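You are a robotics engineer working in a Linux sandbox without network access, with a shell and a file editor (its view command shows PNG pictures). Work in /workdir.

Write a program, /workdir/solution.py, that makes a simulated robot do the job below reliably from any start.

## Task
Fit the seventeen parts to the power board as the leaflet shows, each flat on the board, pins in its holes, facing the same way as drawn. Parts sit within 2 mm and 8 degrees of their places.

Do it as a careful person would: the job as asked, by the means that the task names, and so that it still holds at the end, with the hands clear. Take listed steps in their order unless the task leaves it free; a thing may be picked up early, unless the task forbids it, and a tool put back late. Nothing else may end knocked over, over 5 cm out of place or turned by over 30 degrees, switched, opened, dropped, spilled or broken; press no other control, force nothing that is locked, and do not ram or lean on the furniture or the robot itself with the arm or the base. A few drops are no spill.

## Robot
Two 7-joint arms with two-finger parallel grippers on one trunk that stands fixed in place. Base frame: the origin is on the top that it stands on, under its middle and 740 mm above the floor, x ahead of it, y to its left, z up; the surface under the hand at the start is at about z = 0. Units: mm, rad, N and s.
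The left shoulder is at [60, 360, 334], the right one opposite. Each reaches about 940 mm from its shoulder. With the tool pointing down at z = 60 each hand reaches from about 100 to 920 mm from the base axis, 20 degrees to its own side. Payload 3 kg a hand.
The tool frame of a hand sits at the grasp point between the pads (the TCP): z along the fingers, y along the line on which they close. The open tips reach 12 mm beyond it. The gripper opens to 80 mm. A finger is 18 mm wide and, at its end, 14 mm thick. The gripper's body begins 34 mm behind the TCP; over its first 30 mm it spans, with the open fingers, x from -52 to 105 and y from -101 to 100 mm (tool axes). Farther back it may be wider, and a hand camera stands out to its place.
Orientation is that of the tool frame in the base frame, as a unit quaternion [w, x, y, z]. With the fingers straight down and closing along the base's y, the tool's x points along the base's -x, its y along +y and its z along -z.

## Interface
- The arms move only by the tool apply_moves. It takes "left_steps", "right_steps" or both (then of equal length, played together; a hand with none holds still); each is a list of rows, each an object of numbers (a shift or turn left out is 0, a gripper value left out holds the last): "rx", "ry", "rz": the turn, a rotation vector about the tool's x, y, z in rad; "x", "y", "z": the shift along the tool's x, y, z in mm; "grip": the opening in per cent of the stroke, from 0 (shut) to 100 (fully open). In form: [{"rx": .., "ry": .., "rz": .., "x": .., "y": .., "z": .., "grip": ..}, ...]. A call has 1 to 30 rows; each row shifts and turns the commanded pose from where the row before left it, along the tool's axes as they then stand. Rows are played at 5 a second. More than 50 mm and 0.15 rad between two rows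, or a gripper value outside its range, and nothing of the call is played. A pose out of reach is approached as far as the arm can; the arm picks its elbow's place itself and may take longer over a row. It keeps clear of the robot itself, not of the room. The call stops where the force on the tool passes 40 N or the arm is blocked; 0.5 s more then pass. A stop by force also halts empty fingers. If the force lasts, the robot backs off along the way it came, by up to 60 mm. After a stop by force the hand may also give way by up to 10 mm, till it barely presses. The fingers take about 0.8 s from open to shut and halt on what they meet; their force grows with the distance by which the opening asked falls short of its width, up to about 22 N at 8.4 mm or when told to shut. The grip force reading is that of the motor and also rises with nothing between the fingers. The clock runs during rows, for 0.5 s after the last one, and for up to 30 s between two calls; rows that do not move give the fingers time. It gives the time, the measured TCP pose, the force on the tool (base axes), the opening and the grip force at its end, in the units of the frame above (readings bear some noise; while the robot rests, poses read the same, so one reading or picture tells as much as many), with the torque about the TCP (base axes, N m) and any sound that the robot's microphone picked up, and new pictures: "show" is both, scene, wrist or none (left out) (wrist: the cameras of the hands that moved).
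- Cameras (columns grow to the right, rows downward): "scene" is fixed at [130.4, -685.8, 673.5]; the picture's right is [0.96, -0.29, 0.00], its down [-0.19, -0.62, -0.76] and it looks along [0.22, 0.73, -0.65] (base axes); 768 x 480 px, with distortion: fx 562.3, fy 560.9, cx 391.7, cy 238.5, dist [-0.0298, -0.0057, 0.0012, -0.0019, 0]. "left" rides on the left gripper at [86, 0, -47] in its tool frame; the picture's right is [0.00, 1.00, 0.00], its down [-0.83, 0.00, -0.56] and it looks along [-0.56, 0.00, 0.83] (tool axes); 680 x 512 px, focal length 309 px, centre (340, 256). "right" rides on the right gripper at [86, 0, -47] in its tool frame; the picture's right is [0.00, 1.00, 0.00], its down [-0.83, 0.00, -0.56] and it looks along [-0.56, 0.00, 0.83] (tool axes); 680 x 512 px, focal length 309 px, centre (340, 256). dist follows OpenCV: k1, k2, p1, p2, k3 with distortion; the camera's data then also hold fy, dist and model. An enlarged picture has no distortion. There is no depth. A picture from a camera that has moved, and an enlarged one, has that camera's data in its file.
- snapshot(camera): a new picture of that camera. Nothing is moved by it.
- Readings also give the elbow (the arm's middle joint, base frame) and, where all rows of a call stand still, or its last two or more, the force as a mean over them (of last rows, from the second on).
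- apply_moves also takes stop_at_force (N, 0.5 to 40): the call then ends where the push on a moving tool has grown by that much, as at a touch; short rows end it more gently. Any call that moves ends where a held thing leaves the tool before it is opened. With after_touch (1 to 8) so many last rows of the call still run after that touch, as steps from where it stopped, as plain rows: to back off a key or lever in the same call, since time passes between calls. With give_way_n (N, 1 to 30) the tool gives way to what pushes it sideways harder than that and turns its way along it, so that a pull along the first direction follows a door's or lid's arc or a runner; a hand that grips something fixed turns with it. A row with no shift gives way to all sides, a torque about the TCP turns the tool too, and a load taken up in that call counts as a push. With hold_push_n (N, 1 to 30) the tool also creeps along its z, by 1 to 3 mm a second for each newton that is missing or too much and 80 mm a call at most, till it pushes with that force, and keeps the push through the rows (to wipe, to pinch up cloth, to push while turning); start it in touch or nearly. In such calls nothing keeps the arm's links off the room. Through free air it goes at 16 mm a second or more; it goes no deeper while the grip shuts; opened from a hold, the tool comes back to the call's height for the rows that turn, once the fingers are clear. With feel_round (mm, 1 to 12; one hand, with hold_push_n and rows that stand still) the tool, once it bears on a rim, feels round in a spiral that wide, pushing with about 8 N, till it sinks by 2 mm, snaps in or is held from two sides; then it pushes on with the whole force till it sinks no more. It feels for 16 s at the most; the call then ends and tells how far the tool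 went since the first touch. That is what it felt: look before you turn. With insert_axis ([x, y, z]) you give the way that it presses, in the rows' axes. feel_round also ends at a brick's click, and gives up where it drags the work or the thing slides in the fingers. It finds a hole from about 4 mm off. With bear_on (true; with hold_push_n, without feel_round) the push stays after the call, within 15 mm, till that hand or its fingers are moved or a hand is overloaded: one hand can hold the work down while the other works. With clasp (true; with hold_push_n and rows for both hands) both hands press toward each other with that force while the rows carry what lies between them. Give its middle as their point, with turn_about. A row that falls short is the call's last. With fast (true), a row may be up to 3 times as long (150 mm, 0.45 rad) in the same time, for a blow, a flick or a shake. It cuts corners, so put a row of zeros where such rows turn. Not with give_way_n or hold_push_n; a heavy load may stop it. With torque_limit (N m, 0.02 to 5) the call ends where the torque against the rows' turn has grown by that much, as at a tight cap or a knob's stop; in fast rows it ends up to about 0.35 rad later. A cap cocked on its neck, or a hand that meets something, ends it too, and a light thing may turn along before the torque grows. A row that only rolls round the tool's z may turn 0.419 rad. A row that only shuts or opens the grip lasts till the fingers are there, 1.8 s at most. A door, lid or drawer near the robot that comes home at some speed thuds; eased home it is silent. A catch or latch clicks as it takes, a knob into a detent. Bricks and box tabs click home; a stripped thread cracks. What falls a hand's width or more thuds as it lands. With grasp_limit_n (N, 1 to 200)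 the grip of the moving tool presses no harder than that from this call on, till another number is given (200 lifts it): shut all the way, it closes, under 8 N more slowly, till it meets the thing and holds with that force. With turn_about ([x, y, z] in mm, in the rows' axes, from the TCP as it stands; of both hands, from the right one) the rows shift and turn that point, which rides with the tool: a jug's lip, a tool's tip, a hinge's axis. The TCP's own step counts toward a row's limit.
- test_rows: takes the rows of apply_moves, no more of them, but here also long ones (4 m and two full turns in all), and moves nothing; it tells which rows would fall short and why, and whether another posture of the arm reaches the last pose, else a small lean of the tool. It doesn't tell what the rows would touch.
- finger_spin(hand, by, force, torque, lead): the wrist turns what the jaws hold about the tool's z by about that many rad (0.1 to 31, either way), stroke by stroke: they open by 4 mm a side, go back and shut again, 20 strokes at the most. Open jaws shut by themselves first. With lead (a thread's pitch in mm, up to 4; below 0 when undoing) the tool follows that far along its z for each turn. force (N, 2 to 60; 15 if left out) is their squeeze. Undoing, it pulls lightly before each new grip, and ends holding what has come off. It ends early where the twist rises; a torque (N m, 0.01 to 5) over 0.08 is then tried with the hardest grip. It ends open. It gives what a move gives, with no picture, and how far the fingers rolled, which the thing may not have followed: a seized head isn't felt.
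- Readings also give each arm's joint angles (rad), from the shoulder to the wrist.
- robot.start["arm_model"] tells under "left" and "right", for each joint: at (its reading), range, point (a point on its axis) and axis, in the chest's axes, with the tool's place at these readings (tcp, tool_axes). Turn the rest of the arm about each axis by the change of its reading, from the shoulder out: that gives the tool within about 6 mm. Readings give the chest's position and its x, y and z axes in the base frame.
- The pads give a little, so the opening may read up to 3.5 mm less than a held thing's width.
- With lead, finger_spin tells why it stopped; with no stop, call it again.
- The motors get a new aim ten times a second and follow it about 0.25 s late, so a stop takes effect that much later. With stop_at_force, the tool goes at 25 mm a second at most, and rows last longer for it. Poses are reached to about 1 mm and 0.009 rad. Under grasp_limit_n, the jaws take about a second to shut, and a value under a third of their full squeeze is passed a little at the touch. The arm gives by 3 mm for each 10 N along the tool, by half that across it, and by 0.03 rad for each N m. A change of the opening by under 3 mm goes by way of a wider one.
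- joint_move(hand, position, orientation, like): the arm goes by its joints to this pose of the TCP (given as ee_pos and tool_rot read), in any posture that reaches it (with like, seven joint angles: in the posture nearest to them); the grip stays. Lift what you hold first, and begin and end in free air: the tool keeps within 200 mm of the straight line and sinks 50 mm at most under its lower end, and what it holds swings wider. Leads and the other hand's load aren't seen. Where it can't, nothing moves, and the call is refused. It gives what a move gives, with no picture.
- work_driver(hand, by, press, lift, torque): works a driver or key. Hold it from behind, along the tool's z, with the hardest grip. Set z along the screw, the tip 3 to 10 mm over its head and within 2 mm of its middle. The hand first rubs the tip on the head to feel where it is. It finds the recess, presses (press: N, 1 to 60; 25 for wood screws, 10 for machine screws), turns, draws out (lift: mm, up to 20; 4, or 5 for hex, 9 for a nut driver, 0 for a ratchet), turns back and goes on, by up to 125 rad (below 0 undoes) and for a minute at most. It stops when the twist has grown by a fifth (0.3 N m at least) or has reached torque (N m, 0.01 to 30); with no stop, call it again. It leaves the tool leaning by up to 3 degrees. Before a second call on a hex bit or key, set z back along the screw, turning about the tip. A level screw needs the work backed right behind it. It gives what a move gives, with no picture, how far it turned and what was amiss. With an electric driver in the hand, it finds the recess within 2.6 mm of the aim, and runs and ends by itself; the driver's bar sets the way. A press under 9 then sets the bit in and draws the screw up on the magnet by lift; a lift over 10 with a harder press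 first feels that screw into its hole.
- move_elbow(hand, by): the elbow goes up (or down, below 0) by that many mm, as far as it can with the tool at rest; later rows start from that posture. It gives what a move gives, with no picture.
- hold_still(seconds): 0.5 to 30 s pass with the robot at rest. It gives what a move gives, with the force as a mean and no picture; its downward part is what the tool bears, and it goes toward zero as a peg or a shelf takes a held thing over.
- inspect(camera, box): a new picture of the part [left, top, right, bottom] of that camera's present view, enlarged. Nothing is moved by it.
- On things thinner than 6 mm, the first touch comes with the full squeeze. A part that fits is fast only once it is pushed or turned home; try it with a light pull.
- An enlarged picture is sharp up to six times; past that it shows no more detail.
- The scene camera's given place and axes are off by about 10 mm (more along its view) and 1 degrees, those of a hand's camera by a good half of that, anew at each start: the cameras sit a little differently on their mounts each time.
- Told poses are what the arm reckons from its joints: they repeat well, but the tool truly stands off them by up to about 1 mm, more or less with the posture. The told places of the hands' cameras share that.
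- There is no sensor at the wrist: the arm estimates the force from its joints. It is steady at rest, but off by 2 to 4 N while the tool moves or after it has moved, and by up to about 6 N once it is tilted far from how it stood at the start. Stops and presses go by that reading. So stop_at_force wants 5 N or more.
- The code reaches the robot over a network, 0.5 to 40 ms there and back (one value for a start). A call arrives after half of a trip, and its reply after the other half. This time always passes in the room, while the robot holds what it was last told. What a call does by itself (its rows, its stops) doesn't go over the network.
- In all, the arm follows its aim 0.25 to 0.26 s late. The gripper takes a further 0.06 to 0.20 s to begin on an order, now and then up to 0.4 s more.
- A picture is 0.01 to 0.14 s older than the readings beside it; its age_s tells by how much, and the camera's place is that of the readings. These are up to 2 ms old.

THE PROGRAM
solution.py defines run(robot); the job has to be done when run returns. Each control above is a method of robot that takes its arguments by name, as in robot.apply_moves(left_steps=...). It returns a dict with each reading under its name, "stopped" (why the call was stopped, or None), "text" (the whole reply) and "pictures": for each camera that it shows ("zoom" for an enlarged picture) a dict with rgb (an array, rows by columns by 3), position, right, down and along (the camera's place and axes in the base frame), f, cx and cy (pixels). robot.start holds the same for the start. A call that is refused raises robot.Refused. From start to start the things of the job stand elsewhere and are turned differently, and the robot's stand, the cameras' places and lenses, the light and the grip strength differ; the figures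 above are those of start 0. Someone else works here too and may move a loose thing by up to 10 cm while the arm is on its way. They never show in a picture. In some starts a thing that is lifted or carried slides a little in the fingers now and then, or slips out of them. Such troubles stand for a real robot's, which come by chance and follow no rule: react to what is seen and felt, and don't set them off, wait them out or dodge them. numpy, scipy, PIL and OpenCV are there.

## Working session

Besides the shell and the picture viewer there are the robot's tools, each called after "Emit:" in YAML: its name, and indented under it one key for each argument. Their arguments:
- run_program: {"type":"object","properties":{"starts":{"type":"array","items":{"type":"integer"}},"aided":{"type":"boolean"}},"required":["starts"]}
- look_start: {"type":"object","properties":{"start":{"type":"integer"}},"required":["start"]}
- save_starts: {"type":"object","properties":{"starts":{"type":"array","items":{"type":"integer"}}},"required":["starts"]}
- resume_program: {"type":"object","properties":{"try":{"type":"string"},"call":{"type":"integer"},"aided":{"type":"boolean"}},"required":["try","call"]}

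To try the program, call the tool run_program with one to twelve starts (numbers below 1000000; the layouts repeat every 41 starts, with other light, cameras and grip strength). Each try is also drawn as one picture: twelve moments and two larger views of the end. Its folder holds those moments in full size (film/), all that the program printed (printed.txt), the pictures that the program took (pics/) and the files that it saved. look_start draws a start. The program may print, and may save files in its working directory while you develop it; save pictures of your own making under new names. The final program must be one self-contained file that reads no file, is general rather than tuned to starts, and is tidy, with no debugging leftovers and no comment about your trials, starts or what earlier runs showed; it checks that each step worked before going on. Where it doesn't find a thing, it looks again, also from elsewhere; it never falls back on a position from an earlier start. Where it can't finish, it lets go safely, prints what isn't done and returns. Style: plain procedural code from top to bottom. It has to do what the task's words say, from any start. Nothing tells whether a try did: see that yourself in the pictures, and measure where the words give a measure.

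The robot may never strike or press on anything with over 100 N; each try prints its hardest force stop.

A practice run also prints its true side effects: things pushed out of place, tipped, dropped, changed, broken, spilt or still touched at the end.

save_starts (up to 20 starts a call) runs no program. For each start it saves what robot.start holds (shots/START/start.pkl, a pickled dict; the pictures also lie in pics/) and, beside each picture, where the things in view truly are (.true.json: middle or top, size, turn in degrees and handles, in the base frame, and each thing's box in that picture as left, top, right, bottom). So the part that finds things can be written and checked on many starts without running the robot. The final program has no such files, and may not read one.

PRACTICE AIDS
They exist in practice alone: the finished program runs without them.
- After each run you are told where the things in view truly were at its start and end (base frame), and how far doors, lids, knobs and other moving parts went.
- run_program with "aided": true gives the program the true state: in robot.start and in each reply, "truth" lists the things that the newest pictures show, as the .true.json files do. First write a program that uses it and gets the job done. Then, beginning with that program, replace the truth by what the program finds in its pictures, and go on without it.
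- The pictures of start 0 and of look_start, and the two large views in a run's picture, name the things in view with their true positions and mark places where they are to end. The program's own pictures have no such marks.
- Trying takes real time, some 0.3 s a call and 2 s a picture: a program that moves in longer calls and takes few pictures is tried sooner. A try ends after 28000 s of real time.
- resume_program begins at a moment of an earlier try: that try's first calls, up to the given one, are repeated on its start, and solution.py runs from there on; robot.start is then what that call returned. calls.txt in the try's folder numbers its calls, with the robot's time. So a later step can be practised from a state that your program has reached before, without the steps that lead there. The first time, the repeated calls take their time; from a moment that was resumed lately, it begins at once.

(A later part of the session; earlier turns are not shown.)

```bash
cd /workdir; cat src/70_handle.py src/80_run.py
```

```text
# ---------------------------------------------------------------- handling the parts

def touch_down(hand, goal, step=5.0):
    """Moves the tool slowly to the goal, stopping at a touch; tells how far short of it the tool ends."""
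    slide(hand, goal, step, stop_at_force=7)
    return apart(tool(hand), goal)[0]


def hover(hand, goal, part, before):
    """Takes the tool through free air to a pose near the part's work."""
    joints, effort = postures(hand, goal[None], obstacles(part), before)
    return bool(np.isfinite(effort[0])) and go(hand, joints[0])


def widest_opening(pose, span, boxes):
    """How far the fingers may open round a part there while they keep about as far off other things as off it."""
    def gaps(margin):
        return box_gaps(np.array([pose, raised(pose, 12)]), finger_boxes(span + 2 * margin), boxes).min(0)

    roomy = [margin for margin in (3, 4, 5.5, 7) if np.all(gaps(margin) > np.minimum(gaps(2.2) - 0.3, 0.6 * margin))]
    return span + 2 * max(roomy, default=2.2)


def glance(hand, part, pose):
    """A fine view of a part near the fingers, taken from where the hand is."""
    point = apply(pose, MIDDLES[part.kind])
    return prepare(take_picture(hand, point, 85), all_but(part), point, 40, 0.3)


def pick_up(hand, part, plan):
    """Grips the part as planned and lifts it; tells whether the hand holds it."""
    way, pick = plan.way, plan.way.held @ plan.grasp
    opening = widest_opening(pick, way.span, obstacles(part))
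    set_grip(hand, opening)
    if not hover(hand, raised(pick, HOVER), part, way.joints):
        return False
    view = glance(hand, part, part.pose)
    seen = polish(part.kind, part.pose, [view], (0.3, 0.3, 0.1, 0.003, 0.003, 0.01), (4, 3, 2, 1.5, 1))
    shift = apply(seen, MIDDLES[part.kind]) - middle_of(part)
    if quality_of(part.kind, seen, [view]) < 0.2 - 0.1 * len(part.setbacks) or length(shift) > 3.5:
        return False
    pick = frame(shift) @ pick
    slide(hand, raised(pick, 22), 8)
    if touch_down(hand, pick) < 3:
        if cell.reading["stopped"]:
            slide(hand, raised(tool(hand), 1.2))
        part.in_hand = inverse(tool(hand)) @ pick @ inverse(plan.grasp)
        part.in_hand[1, 3] = inverse(plan.grasp)[1, 3]
        set_grip(hand, 0)
        if abs(width_of(hand) + 1 - way.width) < 3:
            cell.load[hand], part.views = part, []
            slide(hand, frame((0, 0, 12)) @ cell.aim[hand], 6)
            slide(hand, frame((0, 0, 28)) @ cell.aim[hand], 14)
            return still_holds(hand)
        set_grip(hand, max(opening, width_of(hand) + 5))
    slide(hand, raised(pick, 45), 12)
    look_again(middle_of(part))
    return False


def still_holds(hand):
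    """Tells whether the part is still between the fingers; if it is not, looks for it."""
    part = cell.load[hand]
    if part is None or width_of(hand) > 4 and not cell.reading["stopped"]:
        return part is not None
    set_grip(hand, 0)
    if width_of(hand) > 4:
        return True
    cell.load[hand], part.pose = None, frame((*tool(hand)[:2, 3], 0))
    look_again(middle_of(part))
    return False


def held_pose(kind, before, view):
    """A part's pose in the fingers as the view shows it, and whether it has slid or turned there."""
    shifts = grid(np.arange(-8, 8.1, 0.5), [0], np.arange(-8, 8.1, 0.5), [0], [0], [0])
    slid = nudged(kind, before, shifts)
    slid = slid[(np.divide(*agreement(kind, slid, [view], 2)) - 0.02 * length(shifts)).argmax()]
    turns = grid(range(-8, 9, 2), [0], range(-8, 9, 2), [0], np.radians(range(-30, 31, 6)), [0])
    turned = search(kind, nudged(kind, before, turns), [view], np.array([1.5, 0.5, 1.5, 0, 0.1, 0]), False)[0]
    poses = [polish(kind, pose, [view], (shift, 0.2, shift, 0.002, turn, 0.002))
             for pose, shift, turn in ((before, 0.25, 0.008), (slid, 0.4, 0.008), (turned, 2.0, 0.1))]
    index = np.argmax([quality_of(kind, pose, [view]) - doubt for pose, doubt in zip(poses, (0, 0.04, 0.19))])
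    return poses[index], index > 0


def measure_hold(hand):
    """Finds from a picture how the part sits in the fingers."""
    part = cell.load[hand]
    kind, view = part.kind, glance(hand, part, tool(hand) @ part.in_hand)
    view.tool = np.eye(4)
    part.in_hand, moved = held_pose(kind, part.in_hand, view)
    part.views = [view] + part.views * (not moved)
    if kind in ROUND_KINDS:
        rolls = np.radians(np.arange(-90, 90, 3) if kind == "buzzer" else np.arange(-12, 13, 2))
        part.in_hand = best_of(kind, part.in_hand @ spin(2, rolls), part.views)


def let_go(hand):
    """Opens the fingers as far as there is room, and lifts them off the part."""
    part, pose = cell.load[hand], tool(hand)
    set_grip(hand, widest_opening(pose, width_of(hand) + 1, obstacles(part)))
    cell.load[hand], part.pose = None, pose @ part.in_hand
    slide(hand, raised(pose, HOVER), 9)


def set_down(hand, plan):
    """Lays the held part on the foam as planned; tells whether it did."""
    part = cell.load[hand]
    part.setbacks.append(plan.release)
    if not hover(hand, raised(plan.release, HOVER), part, plan.joints):
        return False
    slide(hand, raised(plan.release, 22), 8)
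    touch_down(hand, plan.release)
    let_go(hand)
    part.pose = lowered(part.kind, levelled(part.kind, part.pose)[None])[0]
    return True


def feel_for_holes(hand):
    """Rubs the held part's pins round on what they stand on till they sink in."""
    cell.reading = cell.robot.apply_moves(**{hand + "_steps": [{"z": 0.0}] * 4}, hold_push_n=8, feel_round=3,
                                          insert_axis=(-tool(hand)[2, :3]).tolist())
    cell.aim[hand] = tool(hand)


def pins_are_in(hand, seat, depth):
    """Whether the tips of the held part's pins are at the seat's holes and at least that deep."""
    part = cell.load[hand]
    tips = cell.models[part.kind].tips
    found = apply(inverse(seat) @ tool(hand) @ part.in_hand, tips)
    return width_of(hand) > 4 and found[:, 2].max() < -depth and length((found - tips).mean(0)[:2]) < 4


def insert(hand, plan):
    """Lines the held part up over its holes and lowers its pins into them; gives the seat if they went in."""
    def goal_for(seat):
        return seat @ leaned(part.kind, inverse(part.in_hand), plan.lean)

    part, plate, seat = cell.load[hand], plan.target.plate, plan.target.seat
    part.setbacks.append(plan.release)
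    if not hover(hand, raised(plan.release, HOVER), part, plan.joints):
        return None
    seat = fit_holes(take_picture(hand), plate, (1, 1, 1, 1e-4, 1e-4, 1e-4))[0] @ inverse(plate.pose) @ seat
    for twist in np.radians((0, 0, 10, -10, 20, -20) if part.kind == "buzzer" else (0, 0)):
        if not still_holds(hand):
            break
        measure_hold(hand)
        goal = goal_for(seat @ spin(2, twist))
        if box_gaps(goal[None], hand_boxes(width_of(hand) + 3), obstacles(part)).min() < -0.5:
            break
        depth = -apply(inverse(seat) @ goal @ part.in_hand, cell.models[part.kind].tips)[:, 2].max() / 2
        if touch_down(hand, frame((0, 0, 7)) @ goal) < 4:
            lag = np.clip((goal - tool(hand))[:2, 3], -1, 1)
            touch_down(hand, frame((*lag, -1.2)) @ goal, 1)
            if not pins_are_in(hand, seat, depth):
                feel_for_holes(hand)
            if pins_are_in(hand, seat, depth):
                # The tool also gets this low where the part has given way in the fingers.
                measure_hold(hand)
                if pins_are_in(hand, seat, depth / 2):
                    return seat
        slide(hand, frame((0, 0, 24)) @ tool(hand), 6)
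    return None


def press_home(hand, plan, seat):
    """Presses a part whose pins are in its holes flat on the board; one that leans is first let sink upright."""
    part = cell.load[hand]
    if plan.lean:
        set_grip(hand, width_of(hand) + 4.5)
        slide(hand, frame((*(seat @ inverse(part.in_hand) - tool(hand))[:2, 3], 0)) @ tool(hand))
        part.in_hand = inverse(tool(hand)) @ seat
        set_grip(hand, 0)
    slide(hand, frame((0, 0, -3.5)) @ tool(hand), 1, stop_at_force=16)
    slide(hand, tool(hand))


def is_seated(kind, seat, views):
    """Whether the views show a part of that kind flat in its seat and facing the right way."""
    pose = polish(kind, seat, views, (0.5, 0.5, 0.1 * len(views), 0.02, 0.02, 0.02))
    distance, angle = mismatch(kind, pose, seat)
    quality, turned = (quality_of(kind, pose @ spin(2, turn), views) for turn in (0, np.pi))
    return distance < 2 and angle < 6 * DEGREE and quality > 0.15 and quality > turned - 0.04


def check_place(part, place):
    """Looks closely at a part that should sit at its place, and tells whether it does."""
    hand = hands_for(middle_of(part))[0]
    if not examine(hand, part):
        return False
    distance, angle = mismatch(part.kind, part.pose, seat_of(hand, place))
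    return distance < 2.2 and angle < 7 * DEGREE


def stand_in_holes(hand, plan, place):
    """Stands the held part in the planned holes of the board or the foam; tells whether it was let go there."""
    part, seat, on_board = cell.load[hand], insert(hand, plan), plan.target.plate.kind == "board"
    if seat is None:
        return False
    if on_board:
        press_home(hand, plan, seat)
    let_go(hand)
    part.pose, part.checked = seat, is_seated(part.kind, seat, [glance(hand, part, seat)])
    if on_board and (part.checked or check_place(part, place)):
        part.pose, part.place = seat, place
    return True


def deliver(hand, place):
    """Takes the held part to its place or to the foam; where neither works, lowers it onto what is below it."""
    for attempt in range(6):
        measure_hold(hand)
        plan = plan_end(hand, place if attempt < 2 else None)
        if plan is None:
            break
        if (stand_in_holes(hand, plan, place) if plan.target else set_down(hand, plan)) or not still_holds(hand):
            return
    touch_down(hand, frame((0, 0, -tool(hand)[2, 3])) @ tool(hand))
    let_go(hand)


def move_part(part, place):
    """Takes a part one move nearer to sitting at its place, or to the foam; tells whether there was a way to."""
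    plans = {}
    for hand in hands_for(middle_of(part)):
        plans[hand] = plan_move(hand, part, place)
        if plans[hand] and plans[hand].cost < MOVE_COST * (moves_left(part.pose[2, 2]) - 0.3):
            break
    hand = min(plans, key=lambda hand: plans[hand].cost if plans[hand] else np.inf)
    if not part.checked:
        if not examine(hand, part):
            return True
        plans[hand] = plan_move(hand, part, place)
    plan, part.checked = plans[hand], False
    if plan and pick_up(hand, part, plan):
        deliver(hand, place)
    elif plan:
        part.setbacks.append(plan.way.held @ plan.grasp)
    return plan is not None


# ---------------------------------------------------------------- the job

def fill(place):
    """Works on the parts of the place's kind until one of them sits there; tells whether that happened."""
    surveys = 0
    for _ in range(12):
        loose = [part for part in cell.parts if not part.place]
        own = sorted((part for part in loose if part.kind == place[0]),
                     key=lambda part: moves_left(part.pose[2, 2]) + 0.15 * len(part.setbacks) - part.pose[2, 3] / 50)
        if not own:
            surveys += 1
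            if surveys > 2:
                break
            survey()
        elif not any(move_part(part, place) for part in own):
            near = sorted(loose, key=lambda part: length(middle_of(part) - middle_of(own[0])))[1:4]
            any(move_part(part, None) for part in near if length(middle_of(part) - middle_of(own[0])) < 60)
        if place not in open_places():
            return True
    return False


def clear_arm_feet():
    """Takes the parts beside the arms' feet to the foam, since a filled board may bar the way to them."""
    for part in list(cell.parts):
        if any(part is known for known in cell.parts) and length(np.abs(middle_of(part)[:2]) - (60, 360)) < 145:
            move_part(part, None)


def run(robot):
    vars(cell).update(robot=robot, reading=robot.start, wall=610, fixtures=[], parts=[], refuted=[], tints={}, boards={},
                      barred={hand: [] for hand in HANDS}, load=dict.fromkeys(HANDS), mounts=dict.fromkeys(HANDS, CAMERA_MOUNT),
                      models={kind: build_model(kind) for kind in SOLIDS}, random=np.random.default_rng(0))
    cell.aim = {hand: tool(hand) for hand in HANDS}
    if set_up():
        survey()
        clear_arm_feet()
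        for place in PLACES:
            fill(place)
    for hand in HANDS:
        park(hand)
    left = [f"{kind} at ({x}, {y})" for kind, x, y in open_places()]
    print("Not fitted: " + ", ".join(left) if left else "All seventeen parts are fitted.")
```

```bash
cd /workdir; cat src/30_models.py src/40_vision.py
```

```text
# ---------------------------------------------------------------- what the things look like

def holes_for(places):
    return np.array([(x + dx, y + dy, 0.0) for kind, x, y in places for dx, dy in PINS[kind]]).reshape(-1, 3)


def block(paint, xs, ys, zs):
    """A box-shaped solid; a single number stands for a width about the middle."""
    return paint, grid(*[(-span / 2, span / 2) if np.isscalar(span) else span for span in (xs, ys, zs)])


def drum(paint, rings, centre=(0, 0), angles=np.arange(0, 360, 15)):
    """An upright round solid through rings given as radius and height."""
    return paint, np.array([(centre[0] + radius * np.cos(angle), centre[1] + radius * np.sin(angle), height)
                            for radius, height in rings for angle in np.radians(angles)])


def ring_piece(paint, first, last, half_depth, half_width):
    """The piece of the choke's upright ring between two angles from its top."""
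    section = drum(paint, [(1, 0)], angles=np.arange(0, 360, 30))[1] * (half_depth, half_width, 0) + (7.6, 0, 0)
    ends = frame((0, 0, 14.25)) @ spin(1, np.radians([first - 90, last - 90]))
    return paint, apply(ends, section).reshape(-1, 3)


def cushion(paint, width, depth, zs, rim):
    """A box-shaped solid with its edges taken off."""
    inner = (width - 2 * rim, depth - 2 * rim, (zs[0] + rim, zs[1] - rim))
    spans = [(width, *inner[1:]), (inner[0], depth, inner[2]), (*inner[:2], zs)]
    return paint, np.vstack([block(paint, *span)[1] for span in spans])


LEAFLET_LEAN = spin(1, 31 * DEGREE)
LEAFLET_DRAWINGS = [(90, 190, 202, 247), (-22, 67, 197, 250), (-202, -122, 205, 242), (70, 157, 97, 137),
                    (-42, 67, 105, 157), (-155, -75, 100, 137), (70, 157, 8, 32), (-45, 45, 32, 70), (-186, -85, 18, 79)]
SOLIDS = {
    "buzzer": [drum("black", [(8.5, 0), (8.5, 11.9)]), drum("any", [(1.6, 10), (1.6, 11.95)])],
    "white socket": [block("ivory", 22, 9.8, (0, 12.8)), block("any", 20, 7.8, (11, 12.85))],
    "red socket": [block("red", 14, 9.8, (0, 12.8)), block("any", 12, 7.8, (11, 12.85))],
    "terminal block": [block("green", 22.8, 12.9, (0, 17))]
    + [block("black", (x - 2.3, x + 2.3), (-6.5, -4), (2.9, 9.4)) for x in (-7.5, 0, 7.5)]
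    + [drum("metal", [(2.7, 15), (2.7, 17.05)], (x, 0), np.arange(0, 360, 30)) for x in (-7.5, 0, 7.5)],
    "relay": [block("black", 15.5, 28.7, (0, 16.8)), block("white", 15.2, (9.6, 14.1), (15, 16.85)),
              block("print", 13, (-11, 7), (15, 16.85))],
    "choke": [block("cream", 22, 15.8, (0, 2.7))]
    + [ring_piece("enamel", first, first + 32, 2.8, 2.8) for first in (-32, 0, 148, 180)]
    + [ring_piece("copper", side + first, side + first + 31, 4.0, 6.5)
       for side in (0, 180) for first in (31, 60, 89, 118)],
    "film capacitor": [block("yellow", 11.3, 25.8, (0, 20.9))],
    "transformer": [block("black", 30.9, 23.7, (0, 6.6)), block("black", 34.7, 11.9, (6.6, 31.4)),
                    cushion("yellow", 22.3, 25.4, (9, 28.3), 1.2), drum("dot", [(2.3, 25), (2.3, 28.4)], (-6, 10.2))],
    "can capacitor": [drum("blue", [(10.2, 0), (11, 1.1), (11, 30.6), (10, 32)]),
                      drum("metal", [(8.7, 30), (8.7, 32.05)]),
                      drum("white", [(11.08, 4.9), (11.08, 30.7), (10.1, 32.1), (6.4, 4.9), (6.4, 32.1)],
                           angles=np.linspace(-119, -61, 5))],
    "heat sink": [block("metal", 34, 2.8, (0, 37.8)), block("black", 10, (-5.5, 0), (6, 15))]
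    + [block("metal", (x - 0.65, x + 0.65), 13.7, (0, 37.8)) for x in (-16.9, -12.75, -8.6, 8.6, 12.75, 16.9)],
    "board": [block("black", 284, 160, (-24, -12)), block("board", 236, 144, (-12, 0))],
    "pad": [block("metal", 166, 159, (-18, -8)), block("foam", 160, 153, (-13, 0))],
    "leaflet": [(paint, apply(LEAFLET_LEAN, corners)) for paint, corners in [block("paper", (0, 1), 424, (3, 305))]
                + [block("drawing", (-0.2, 0.5), span[:2], span[2:]) for span in LEAFLET_DRAWINGS]],
}
TELLING_PAINTS = {"pin": 2.5, "dot": 3.0, "white": 2.0}
ROUND_KINDS = ("buzzer", "can capacitor")
POLAR_KINDS = ("terminal block", "relay", "transformer", "can capacitor", "heat sink")
SIZES = {kind: np.ptp(np.vstack([corners for _, corners in SOLIDS[kind]]), axis=0) for kind in SOLIDS}
MIDDLES = {kind: np.array([0, 0, SIZES[kind][2] / 2 * (kind in PINS)]) for kind in SOLIDS}

# Boxes that the hands keep out of, in each thing's own axes.
BOUNDS = {kind: [(frame(MIDDLES[kind]), SIZES[kind] / 2, 0.0)] for kind in PINS}
BOUNDS["board"] = [box((-142, 142), (-80, 80), (-24, -12)), box((-126, 126), (-72, 72), (-12, 0))] + [
    box((x - 3, x + 3), (y - 3, y + 3), (-12, -5), margin=2.5) for x, y in grid((-133, 133), (-66, 66))] + [
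    box((side * 108, side * 126), (-72, 72), (0, 2)) for side in (1, -1)]
BOUNDS["pad"] = [box((-83, 83), (-79.5, 79.5), (-18, -8)), box((-80, 80), (-76.5, 76.5), (-18, 0))]
BOUNDS["leaflet"] = [box((0, 3), (-212, 212), (0, 305), LEAFLET_LEAN), box((0, 190), (-212, 212), (0, 2))]

# For each paint: the hue and how far it strays (degrees), then the ranges of saturation and of brightness.
PAINTS = {
    "any": (0, 180, 0.0, 1.0, 0.0, 99.0), "pin": (0, 180, 0.0, 1.0, 0.0, 99.0),
    "table": (0, 180, 0.0, 0.07, 0.62, 1.2), "foam": (352, 12, 0.2, 0.48, 0.6, 2.5),
    "board": (152, 12, 0.3, 1.0, 0.5, 1.6), "paper": (0, 180, 0.0, 0.25, 0.8, 3.0),
    "drawing": (140, 25, 0.22, 1.0, 0.15, 2.0), "metal": (0, 180, 0.0, 0.25, 0.1, 9.0),
    "black": (0, 180, 0.0, 0.3, 0.0, 0.85), "print": (0, 180, 0.0, 0.25, 0.0, 9.0),
    "white": (0, 180, 0.0, 0.2, 1.15, 9.0), "ivory": (28, 22, 0.11, 0.22, 0.8, 9.0),
    "cream": (35, 22, 0.14, 0.35, 0.45, 9.0), "red": (3, 10, 0.55, 1.0, 0.5, 9.0),
    "dot": (3, 10, 0.55, 1.0, 0.5, 9.0), "green": (124, 12, 0.34, 1.0, 0.4, 9.0),
    "yellow": (44, 8, 0.48, 1.0, 0.5, 9.0), "blue": (224, 14, 0.36, 1.0, 0.3, 9.0),
    "copper": (22, 13, 0.4, 1.0, 0.12, 9.0), "enamel": (132, 25, 0.28, 1.0, 0.12, 9.0),
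}
PAINT_NAMES = list(PAINTS)
PAINT_WORTH = np.float32([{"any": 0, "pin": 0, "metal": 0.15, "print": 0.5}.get(name, 1) for name in PAINTS])
GROUND_BRIGHTNESS = {"table": 1.0, "foam": 1.75, "board": 0.95}


def sphere_points(count):
    """Directions spread evenly over the sphere."""
    height, angle = (np.arange(count) + 0.5) * 2 / count - 1, np.arange(count) * np.pi * (3 - 5 ** 0.5)
    return np.c_[np.sqrt(1 - height ** 2) * np.cos(angle), np.sqrt(1 - height ** 2) * np.sin(angle), height]


DIRECTIONS = sphere_points(400)


def build_model(kind):
    """Points spread over the faces and along the edges of a thing's solids, and the planes that bound them."""
    pins = [drum("pin", [(0.55, 1), (0.55, -3.3), (0.1, -PIN_LENGTH)], pin, np.arange(0, 360, 45))
            for pin in PINS.get(kind, [])]
    spacing = 0.6 if kind in PINS else 4.0
    planes, faces, edges = [], [], []
    for paint, corners in SOLIDS[kind] + pins:
        hull, weight = ConvexHull(corners), TELLING_PAINTS.get(paint, 1)
        planes.append(np.unique(hull.equations.round(5), axis=0))
        triangles, normals = corners[hull.simplices], hull.equations[:, :3]
        sides = triangles[:, 1:] - triangles[:, :1]
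        areas = np.cumsum(length(np.cross(sides[:, 0], sides[:, 1])) / 2)
        chosen = np.searchsorted(areas, np.arange(spacing ** 2, areas[-1], 3 * spacing ** 2 / weight))
        shares = np.outer(np.arange(len(chosen)), (0.7548777, 0.5698403)) % 1
        shares = np.where(shares.sum(1, keepdims=True) > 1, 1 - shares, shares)
        points = triangles[chosen, 0] + np.einsum("ni,nij->nj", shares, sides[chosen])
        faces.append(np.c_[points, normals[chosen], np.full(len(chosen), PAINT_NAMES.index(paint))])
        for (one, corner), two in np.ndenumerate(hull.neighbors):
            bend = normals[one] @ normals[two]
            if one < two and bend < 0.9999 and paint not in ("drawing", "print"):
                start, end = np.delete(triangles[one], corner, 0)
                count = round(length(end - start) * weight / spacing)
                edges += [np.r_[start + (end - start) * (index + 0.5) / count, unit(end - start), normals[one],
                                normals[two], bend < 0.6] for index in range(count)]
    body = np.vstack([corners for _, corners in SOLIDS[kind]])
    edges = np.array(edges)
    body = np.vstack([body[ConvexHull(body).vertices], edges[edges[:, 2] >= 0][::len(edges) // 70 + 1, :3]])
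    return SimpleNamespace(planes=np.vstack(planes), starts=np.cumsum([0] + [len(own) for own in planes[:-1]]),
                           faces=np.vstack(faces), edges=edges, body=body, spacing=spacing, sketches={},
                           tips=np.reshape([(*pin, -PIN_LENGTH) for pin in PINS.get(kind, [])], (-1, 3)))


def in_sight(model, points, eye):
    """Which of the points no solid of the model hides from the eye."""
    rates = unit(eye - points) @ model.planes[:, :3].T + 1e-9
    reach = -(points @ model.planes[:, :3].T + model.planes[:, 3] + 0.02) / rates
    enter = np.maximum.reduceat(np.where(rates < 0, reach, 0), model.starts, 1)
    leave = np.minimum.reduceat(np.where(rates > 0, reach, np.inf), model.starts, 1)
    return (np.maximum(enter, 0) >= leave).all(1)


def outline(model, eye):
    """The edge points that show from the eye, each with its direction."""
    toward = eye - model.edges[:, :3]
    one, two = (model.edges[:, 6:9] * toward).sum(1) > 0, (model.edges[:, 9:12] * toward).sum(1) > 0
    edges = model.edges[(one != two) | (one & (model.edges[:, 12] > 0)), :6]
    return edges[in_sight(model, edges[:, :3], eye)]


def sketch(model, eye, count):
    """So many points on the edges and on the faces that show from the eye, with their whole length and area."""
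    edges = outline(model, eye)
    faces = model.faces[((eye - model.faces[:, :3]) * model.faces[:, 3:6]).sum(1) > 0]
    faces = faces[in_sight(model, faces[:, :3], eye)]
    lengths = np.cumsum(length(np.cross(edges[:, 3:6], unit(eye - edges[:, :3])))) * model.spacing
    # A face that is seen at a glancing angle mirrors what is behind it, so its paint counts for little.
    areas = np.cumsum(np.maximum((faces[:, 3:6] * unit(eye - faces[:, :3])).sum(1) - 0.25, 0)) * 4.5 * model.spacing ** 2
    shares = (np.arange(count) + 0.5) / count
    edges, faces = edges[np.searchsorted(lengths, shares * lengths[-1])], faces[np.searchsorted(areas, shares * areas[-1])]
    return np.c_[edges, faces[:, :3], faces[:, 6], np.tile((lengths[-1], areas[-1]), (count, 1))].astype(np.float32).T


# ---------------------------------------------------------------- pictures

def camera_of(picture):
    return picture.tool @ cell.mounts[picture.hand]


def pixels(picture, points):
    """Where the points show in the picture."""
    local = apply(inverse(camera_of(picture)), points)
    return local[..., :2] / np.maximum(local[..., 2:], 1.0) * picture.focal + picture.centre


def rays(picture, places):
    """The directions, in the base frame, in which the picture's pixels look; each is 1 deep."""
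    flat = (np.asarray(places, float) - picture.centre) / picture.focal
    return np.concatenate([flat, np.ones_like(flat[..., :1])], -1) @ camera_of(picture)[:3, :3].T


def on_level(picture, places, height):
    """The points at that height that the pixels show."""
    eye, directions = camera_of(picture)[:3, 3], rays(picture, places)
    return eye + directions * (height - eye[2]) / np.minimum(directions[..., 2:], -1e-3)


def take_picture(hand, point=None, span=0.0):
    """A picture from the hand's camera: its whole view, or enlarged so that it is span high round the point."""
    picture = SimpleNamespace(hand=hand, tool=tool(hand), opening=width_of(hand), focal=309.0, centre=(340, 256))
    if point is None:
        shot = cell.robot.snapshot(camera=hand)["pictures"][hand]
    else:
        depth = apply(inverse(camera_of(picture)), point)[2]
        half = np.array([340, 256]) * np.clip(picture.focal * span / depth / 512, 1 / 6, 0.99)
        middle = np.clip(pixels(picture, point), half, (680, 512) - half)
        shot = cell.robot.inspect(camera=hand, box=np.r_[middle - half, middle + half].tolist())["pictures"]["zoom"]
    picture.rgb, picture.focal, picture.centre = shot["rgb"], shot["f"], np.array([shot["cx"], shot["cy"]]) - 0.5
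    return picture


def backdrop(view, things):
    """For each pixel, the paint and the distance of the nearest known thing: table, fixture, part or robot."""
    rows, columns = view.rgb.shape[:2]
    places = np.stack(np.meshgrid(np.arange(columns), np.arange(rows)), -1)
    eye, directions = camera_of(view)[:3, 3], unit(rays(view, places)).astype(np.float32)
    distance = eye[2] / np.maximum(-directions[..., 2], 1e-3)
    paints = np.full((rows, columns), PAINT_NAMES.index("table"))
    solids = [(paint, thing.pose, corners) for thing in things for paint, corners in SOLIDS[thing.kind]
              if thing.kind not in PINS]
    boxes = [(thing.pose @ pose, half, 0.7) for thing in things if thing.kind in PINS
             for pose, half, _ in BOUNDS[thing.kind]]
    boxes += [(view.tool @ pose, half, margin + 0.5) for pose, half, margin in finger_boxes(view.opening)]
    boxes += [(pose, half, 0.85 * margin) for pose, half, margin in furniture()[2:] if margin < 100]
    solids += [("any", pose, grid(*zip(-half - margin, half + margin))) for pose, half, margin in boxes]
    for paint, pose, corners in solids:
        corners = apply(pose, corners)
        spots = pixels(view, corners)
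        (left, top), (right, bottom) = np.clip([spots.min(0), spots.max(0) + 2], 0, (columns, rows)).astype(int)
        if left < right and top < bottom:
            window = np.s_[top:bottom, left:right]
            planes = np.unique(ConvexHull(corners - eye).equations.round(4), axis=0).astype(np.float32)
            rates = np.moveaxis(directions[window] @ planes[:, :3].T, 2, 0) + 1e-9
            reach = -planes[:, 3, None, None] / rates
            enter = np.where(rates < 0, reach, 0).max(0)
            hit = (enter > 0) & (enter < np.where(rates > 0, reach, np.inf).min(0)) & (enter < distance[window])
            distance[window][hit], paints[window][hit] = enter[hit], PAINT_NAMES.index(paint)
    return paints, distance


def paint_misses(colours):
    """How far each pixel's colour is from each paint; from 1 on, it is not that paint in plain light."""
    hue, saturation, brightness = cv2.split(cv2.cvtColor(colours, cv2.COLOR_RGB2HSV))
    level = np.log(brightness + 0.02)
    misses = []
    for own_hue, stray, pale, deep, dark, light in PAINTS.values():
        miss = np.maximum(float(np.log(dark + 1e-3)) - level, level - float(np.log(light))) / 0.25
        miss = np.maximum(miss, np.maximum(pale - saturation, saturation - deep) / 0.12)
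        misses.append(np.maximum(miss, (np.abs(np.abs(np.abs(hue - own_hue) - 180) - 180) - stray) / 10))
    return np.maximum(np.array(misses, np.float32), 0)


def slopes(colours, blur):
    """The colours' slopes along the columns and the rows, in units of the picture's grain."""
< truncated lines 246-248 >
...edian(np.sqrt((across ** 2 + down ** 2).sum(2))[::3, ::3]) + 0.004
    return across / grain, down / grain


def edge_field(colours):
    """The thin edges of a picture: their strength times the cosine and the sine of twice their angle."""
    across, down = slopes(colours, 0.7)
    field = np.dstack([(down ** 2 - across ** 2).sum(2), -2 * (across * down).sum(2)])
    strength, angle = np.sqrt(length(field)), np.arctan2(-field[..., 1], -field[..., 0]) / 2
    thin = cv2.Canny(*[np.int16(100 * strength * wave(angle)) for wave in (np.cos, np.sin)], 80, 160, L2gradient=True)
    return (unit(field) * ((thin > 0) * strength ** 2 / (strength ** 2 + 2.0))[..., None]).astype(np.float32)


def prepare(picture, things, point=None, reach=50.0, grain=0.4):
    """A piece of the picture round the point, with its edges and with what speaks for and against each paint."""
    view = SimpleNamespace(**vars(picture))
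    if point is not None:
        scale = picture.focal / apply(inverse(camera_of(picture)), point)[2]
        limits = np.array(picture.rgb.shape[1::-1])
        low = np.clip(pixels(picture, point) - reach * scale, 0, limits - 24).astype(int)
        high = np.clip(pixels(picture, point) + reach * scale, low + 24, limits).astype(int)
        zoom = min(1 / (scale * grain), 1.0)
        view.rgb = cv2.resize(picture.rgb[low[1]:high[1], low[0]:high[0]].astype(np.float32), None, fx=zoom, fy=zoom,
                              interpolation=cv2.INTER_AREA)
        view.focal, view.centre = picture.focal * zoom, (picture.centre - low + 0.5) * zoom - 0.5
    view.paints, view.distance = backdrop(view, things)
    colours = (view.rgb / cell.tints[picture.hand]).astype(np.float32)
    expected = np.array([GROUND_BRIGHTNESS.get(name, 0) for name in PAINTS])[view.paints]
    if (expected > 0).mean() > 0.05:
        colours /= np.float32(np.quantile(colours.max(2)[expected > 0] / expected[expected > 0], 0.55) + 1e-3)
    misses = paint_misses(cv2.GaussianBlur(colours, (0, 0), 0.7))
    matches = np.maximum(1 - misses, 0)
    bare = np.take_along_axis(matches, view.paints[None], 0)
    evidence = matches * (1 - bare) - (1 - matches) * np.clip(misses / 3, bare, 1)
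    view.evidence = np.minimum(evidence, PAINT_WORTH[:, None, None])
    borders = cv2.morphologyEx(view.paints.astype(np.uint8), cv2.MORPH_GRADIENT, np.ones((5, 5)))
    busy = (borders > 0) | ~np.isin(view.paints, [PAINT_NAMES.index(name) for name in ("table", "foam")])
    field = edge_field(colours) * np.where(busy, 0.5, 1).astype(np.float32)[..., None]
    blurred = [cv2.GaussianBlur(field, (0, 0), blur) * blur * 2.6 for blur in (4.0, 2.0, 1.0)]
    view.fields = [field / np.maximum(length(field), 1)[..., None] for field in blurred]
    view.colours = colours
    return view


# ---------------------------------------------------------------- matching models to pictures

def agreement(kind, poses, views, level):
    """How well the views agree with a thing in each pose, and the most that they could; level 0 is rough, 3 exact."""
    model, middle = cell.models[kind], MIDDLES[kind]
    scores, ideal = np.zeros(len(poses)), np.zeros(len(poses))
    for view in views:
        local = inverse(camera_of(view)) @ poses
        eyes = -np.einsum("nij,ni->nj", local[:, :3, :3], local[:, :3, 3])
        if level == 3:
            drawn = np.array([sketch(model, eye, 500) for eye in eyes])
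        else:
            used, which = np.unique(((eyes - middle) @ DIRECTIONS.T).argmax(1), return_inverse=True)
            for index in set(used) - set(model.sketches):
                model.sketches[index] = sketch(model, middle + 400 * model.spacing * DIRECTIONS[index], 120)
            drawn = np.array([model.sketches[index][:, ::3 - level] for index in used])[which]
        turn, shift = local[:, :3, :3].astype(np.float32), local[:, :3, 3:].astype(np.float32)
        edges, along, faces = turn @ drawn[:, :3] + shift, turn @ drawn[:, 3:6], turn @ drawn[:, 6:9] + shift
        (edge_spots, edge_seen), (face_spots, face_seen) = spots_of(view, edges), spots_of(view, faces)
        right, down = (along[:, :2] * edges[:, 2:] - edges[:, :2] * along[:, 2:]).swapaxes(0, 1)
        field = view.fields[min(level, 2)].reshape(-1, 2).take(edge_spots, 0)
        lined = (field[..., 0] * (right ** 2 - down ** 2) + field[..., 1] * 2 * right * down) / (right ** 2 + down ** 2 + 1e-9)
        paints = drawn[:, 9].astype(np.int32)
        painted = view.evidence.take(paints * view.paints.size + face_spots)
        edge_weight, face_weight = drawn[:, 10, 0], drawn[:, 11, 0] * 0.15 / model.spacing
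        scores += edge_weight * ((lined - 0.25) * edge_seen).mean(1) + face_weight * (painted * face_seen).mean(1)
        shown = 0.3 + 0.7 * np.maximum(edge_seen.mean(1), face_seen.mean(1))
        ideal += shown * (0.75 * edge_weight + face_weight * PAINT_WORTH[paints].mean(1))
    return scores / len(views), ideal / len(views)


def spots_of(view, points):
    """The pixel numbers of points given in the camera's axes, and whether they are in the view and not hidden."""
    rows, columns = view.paints.shape
    scale = np.float32(view.focal) / np.maximum(points[:, 2], 1)
    column = (points[:, 0] * scale + np.float32(view.centre[0] + 0.5)).astype(np.int32)
    row = (points[:, 1] * scale + np.float32(view.centre[1] + 0.5)).astype(np.int32)
    inside = (column > 0) & (column < columns) & (row > 0) & (row < rows)
    spots = (row * columns + column) * inside
    return spots, inside & ((points ** 2).sum(1) < (view.distance.take(spots) + 5) ** 2)


def map_ground():
    """Notes the least and the greatest height of the ground near each mm: for bodies, and for pins, which enter holes."""
    heights = np.zeros((2400, 1000), np.uint8)
    tops = [apply(plate.pose @ pose, half * [(1, 1, 1), (1, -1, 1), (-1, -1, 1), (-1, 1, 1)])
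            for plate in cell.fixtures[:3] for pose, half, _ in BOUNDS[plate.kind]]
    for corners in sorted(tops, key=lambda corners: corners[:, 2].mean()):
        cv2.fillConvexPoly(heights, np.int32(np.round(corners[:, :2] + (200, 1200))), round(corners[:, 2].mean()))
    pierced = heights.copy()
    for plate in cell.fixtures[:3]:
        columns, rows = np.int32(np.round(apply(plate.pose, plate.holes)[:, :2] + (200, 1200))).T
        pierced[rows, columns] = 0
    cell.ground = np.array([[cv2.erode(layer, np.ones((size, size))), cv2.dilate(layer, np.ones((5, 5)))]
                            for layer, size in ((heights, 5), (pierced, 15))])


def ground_at(points, layer=0):
    columns, rows = np.moveaxis(np.clip(points[..., :2] + (200.5, 1200.5), 0, (999, 2399)).astype(int), -1, 0)
    return cell.ground[layer].reshape(2, -1).take(rows * 1000 + columns, 1)


def lowered(kind, poses):
    """The poses moved up or down until the part touches what is under it."""
    if kind not in PINS:
        return poses
    body, pins = apply(poses, cell.models[kind].body), apply(poses, cell.models[kind].tips)
    rises = np.maximum((ground_at(body) - body[..., 2]).max(-1), (ground_at(pins, 1) - pins[..., 2]).max(-1))
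    poses = poses.copy()
    poses[:, 2, 3] += np.clip(0, *rises)
    return poses


def nudged(kind, poses, changes):
    """The poses shifted and turned about the thing's middle, along the base's axes."""
    result = frame(turn=changes[..., 3:]) @ poses
    result[..., :3, 3] += apply(poses, MIDDLES[kind]) + changes[..., :3] - apply(result, MIDDLES[kind])
    return result


def levelled(kind, pose):
    """The pose turned onto the side of the part that it is nearest to lying on."""
    up = pose[:3, np.abs(pose[2, :3]).argmax()]
    axis = np.cross(up * np.sign(up[2]), (0, 0, 1))
    return nudged(kind, pose, np.r_[0, 0, 0, unit(axis) * np.arcsin(length(axis))])


def mismatch(kind, poses, pose):
    """The distance of the middles and the angle between poses, where a half turn that changes nothing doesn't count."""
    first, second = poses @ frame(MIDDLES[kind]), pose @ frame(MIDDLES[kind])
    distance, angle = apart(first, second)
    if kind == "buzzer":
        angle = np.arccos(np.clip(first[..., :3, 2] @ second[:3, 2], -1, 1))
    elif kind not in POLAR_KINDS:
        angle = np.minimum(angle, apart(first, second @ spin(2, np.pi))[1])
    return distance, angle


def quality_of(kind, pose, views):
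    return np.divide(*agreement(kind, pose[None], views, 3))[0]


def lead_of(kind, poses, scores):
    """By how much the best pose beats those that are turned otherwise."""
    return scores.max() - scores[mismatch(kind, poses, poses[scores.argmax()])[1] > 0.5].max(initial=0)


def best_of(kind, poses, views):
    return poses[agreement(kind, poses, views, 3)[0].argmax()]


def best_few(kind, poses, scores, count, distance, angle):
    """The best poses that differ from each other by the distance or the angle."""
    poses, kept = poses[np.argsort(-scores)[:1500]], []
    while len(poses) and len(kept) < count:
        kept.append(poses[0])
        distances, angles = mismatch(kind, poses, poses[0])
        poses = poses[(distances > distance) | (angles > angle)]
    return np.array(kept)


def climb(kind, poses, views, level, spread, rounds, resting=True):
    """Improves each pose by trying ever smaller random changes."""
    for index in range(rounds):
        changes = cell.random.normal(size=(len(poses), 24, 6)) * spread * 0.8 ** index
        changes *= cell.random.random(changes.shape) < 0.6
        changes[:, 0] = 0
        tried = nudged(kind, poses[:, None], changes).reshape(-1, 4, 4)
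        tried = lowered(kind, tried) if resting else tried
        scores = agreement(kind, tried, views, level)[0].reshape(len(poses), -1)
        poses = tried.reshape(len(poses), -1, 4, 4)[np.arange(len(poses)), scores.argmax(1)]
    return poses, scores.max(1)


def search(kind, seeds, views, spread, resting=True):
    """The few poses near the seeds that agree best with the views."""
    seeds = lowered(kind, seeds) if resting else seeds
    poses = best_few(kind, seeds, agreement(kind, seeds, views, 0)[0], 24, 2.5 * spread[0], 0.45)
    poses = best_few(kind, *climb(kind, poses, views, 0, spread, 4, resting), 10, spread[0], 0.25)
    poses = best_few(kind, *climb(kind, poses, views, 1, spread * 0.5, 5, resting), 4, spread[0], 0.25)
    return best_few(kind, *climb(kind, poses, views, 2, spread * 0.25, 4, False), 3, spread[0], 0.25)


def polish(kind, pose, views, slack=(3, 3, 3, 0.2, 0.2, 0.2), reaches=(3, 2, 1.5, 1, 1)):
    """Draws the model's edges onto the nearest edges in the views; slack is how far the given pose may be off."""
    model, total, steps = cell.models[kind], np.zeros(6), np.arange(-7, 7.1, 0.5)
    outlines = [outline(model, apply(inverse(pose), camera_of(view)[:3, 3])) for view in views]
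    for reach in reaches:
        normal = np.diag(1 / np.square(slack))
        pull = -normal @ total
        for view, edges in zip(views, outlines):
            if not hasattr(view, "slopes"):
                view.slopes = slopes(view.colours, 0.7)
            points = apply(pose, edges[:, :3])
            spots = pixels(view, points)
            across = unit(pixels(view, apply(pose, edges[:, :3] + 0.1 * edges[:, 3:])) - spots) @ [(0, 1), (-1, 0)]
            line = (spots[:, None] + steps[:, None] * across[:, None]).astype(np.float32)
            right, down = (cv2.remap(slope, line, None, cv2.INTER_CUBIC) for slope in view.slopes)
            cosine, sine = across.T[:, :, None, None]
            strength = np.maximum(length(right * cosine + down * sine) - length(down * cosine - right * sine), 0)
            before, here, after = strength[:, :-2], strength[:, 1:-1], strength[:, 2:]
            worth = (here > before) * (here >= after) * here ** 2 / (here ** 2 + 6) * np.exp(-(steps[1:-1] / reach) ** 2 / 2)
            at = np.arange(len(points)), worth.argmax(1)
            offsets = steps[1:-1][at[1]] + 0.25 * (after - before)[at] / np.maximum((2 * here - before - after)[at], 1e-6)
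            weights = worth[at] * spots_of(view, apply(inverse(camera_of(view)), points).T[None])[1][0] * 0.5
            moves = np.stack([((pixels(view, points + 0.1 * axis) - spots) * across).sum(1) * 10 for axis in np.eye(3)], 1)
            rates = np.c_[moves, np.cross(points - apply(pose, MIDDLES[kind]), moves)]
            normal += rates.T @ (rates * weights[:, None])
            pull += rates.T @ (np.clip(offsets, -8, 8) * weights)
        change = np.linalg.solve(normal, pull)
        pose, total = nudged(kind, pose, change), total + change
    return pose


def quarter_turns(kind):
    """The ways to turn a part onto another of its sides."""
    turns = frame(turn=Rotation.create_group("O").as_rotvec())
    return np.concatenate([turns @ roll for roll in spin(2, np.radians((0, 30, 60) if kind in ROUND_KINDS else (0,)))])


def fit_part(kind, views, point, reach=10.0, guess=None):
    """The part of that kind near the point as the views show it, with its score and its lead over other poses."""
    middle, turns = frame(MIDDLES[kind]), quarter_turns(kind)
    spread = np.array([2.5, 2.5, 2.5, 0.2, 0.2, 0.2])
    rests = (spin(2, np.radians((0, 22, 45, 68)))[:, None] @ turns).reshape(-1, 4, 4) @ inverse(middle)
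    steps = np.linspace(-reach, reach, int(reach / 2.5) + 1)
    seeds = (frame(point + grid(steps, steps, [0]))[:, None] @ rests).reshape(-1, 4, 4)
    poses = [polish(kind, pose, views) for pose in [*search(kind, seeds, views, spread), guess] if pose is not None]
    best = best_of(kind, np.array(poses), views)
    alike = np.abs(np.abs(turns[:, :3, :3]) @ SIZES[kind] - SIZES[kind]).max(1) < 5.5
    alike = np.abs(turns[:, 2, 2]) > 0.9 if kind in ROUND_KINDS else alike
    flips, scores = climb(kind, best @ middle @ turns[alike] @ inverse(middle), views, 2, spread * 0.3, 3, False)
    others = [*best_few(kind, flips, scores, 4, 3, 0.4), *lowered(kind, levelled(kind, best)[None])]
    poses = np.array(poses + [polish(kind, pose, views) for pose in others])
    scores, ideal = agreement(kind, poses, views, 3)
    hovers = np.abs(lowered(kind, poses) - poses)[:, 2, 3]
    scores -= np.clip(hovers - 2, 0, 5) * 0.05 * ideal
    index = scores.argmax()
    pose, lead = poses[index], lead_of(kind, poses, scores)
    if kind == "can capacitor":
        rolls = pose @ spin(2, np.radians(np.arange(0, 360, 10)))
        merits = agreement(kind, rolls, views, 3)[0]
        pose, lead = polish(kind, rolls[merits.argmax()], views), min(lead, lead_of(kind, rolls, merits))
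    shares = sorted(quality_of(kind, pose, [view]) for view in views)
    quality = np.mean(shares + shares[1:2]) if len(views) > 2 else np.mean(shares + shares[:1]) * (len(views) / 2) ** 2
    if hovers[index] < 4:
        pose = polish(kind, lowered(kind, pose[None])[0], views, (1, 1, 0.06, 0.05, 0.05, 0.05), (3, 2, 1.5, 1))
    return SimpleNamespace(kind=kind, pose=pose, score=scores[index], quality=quality, lead=lead, doubt=0.5, place=None,
                           checked=False, setbacks=[])
```

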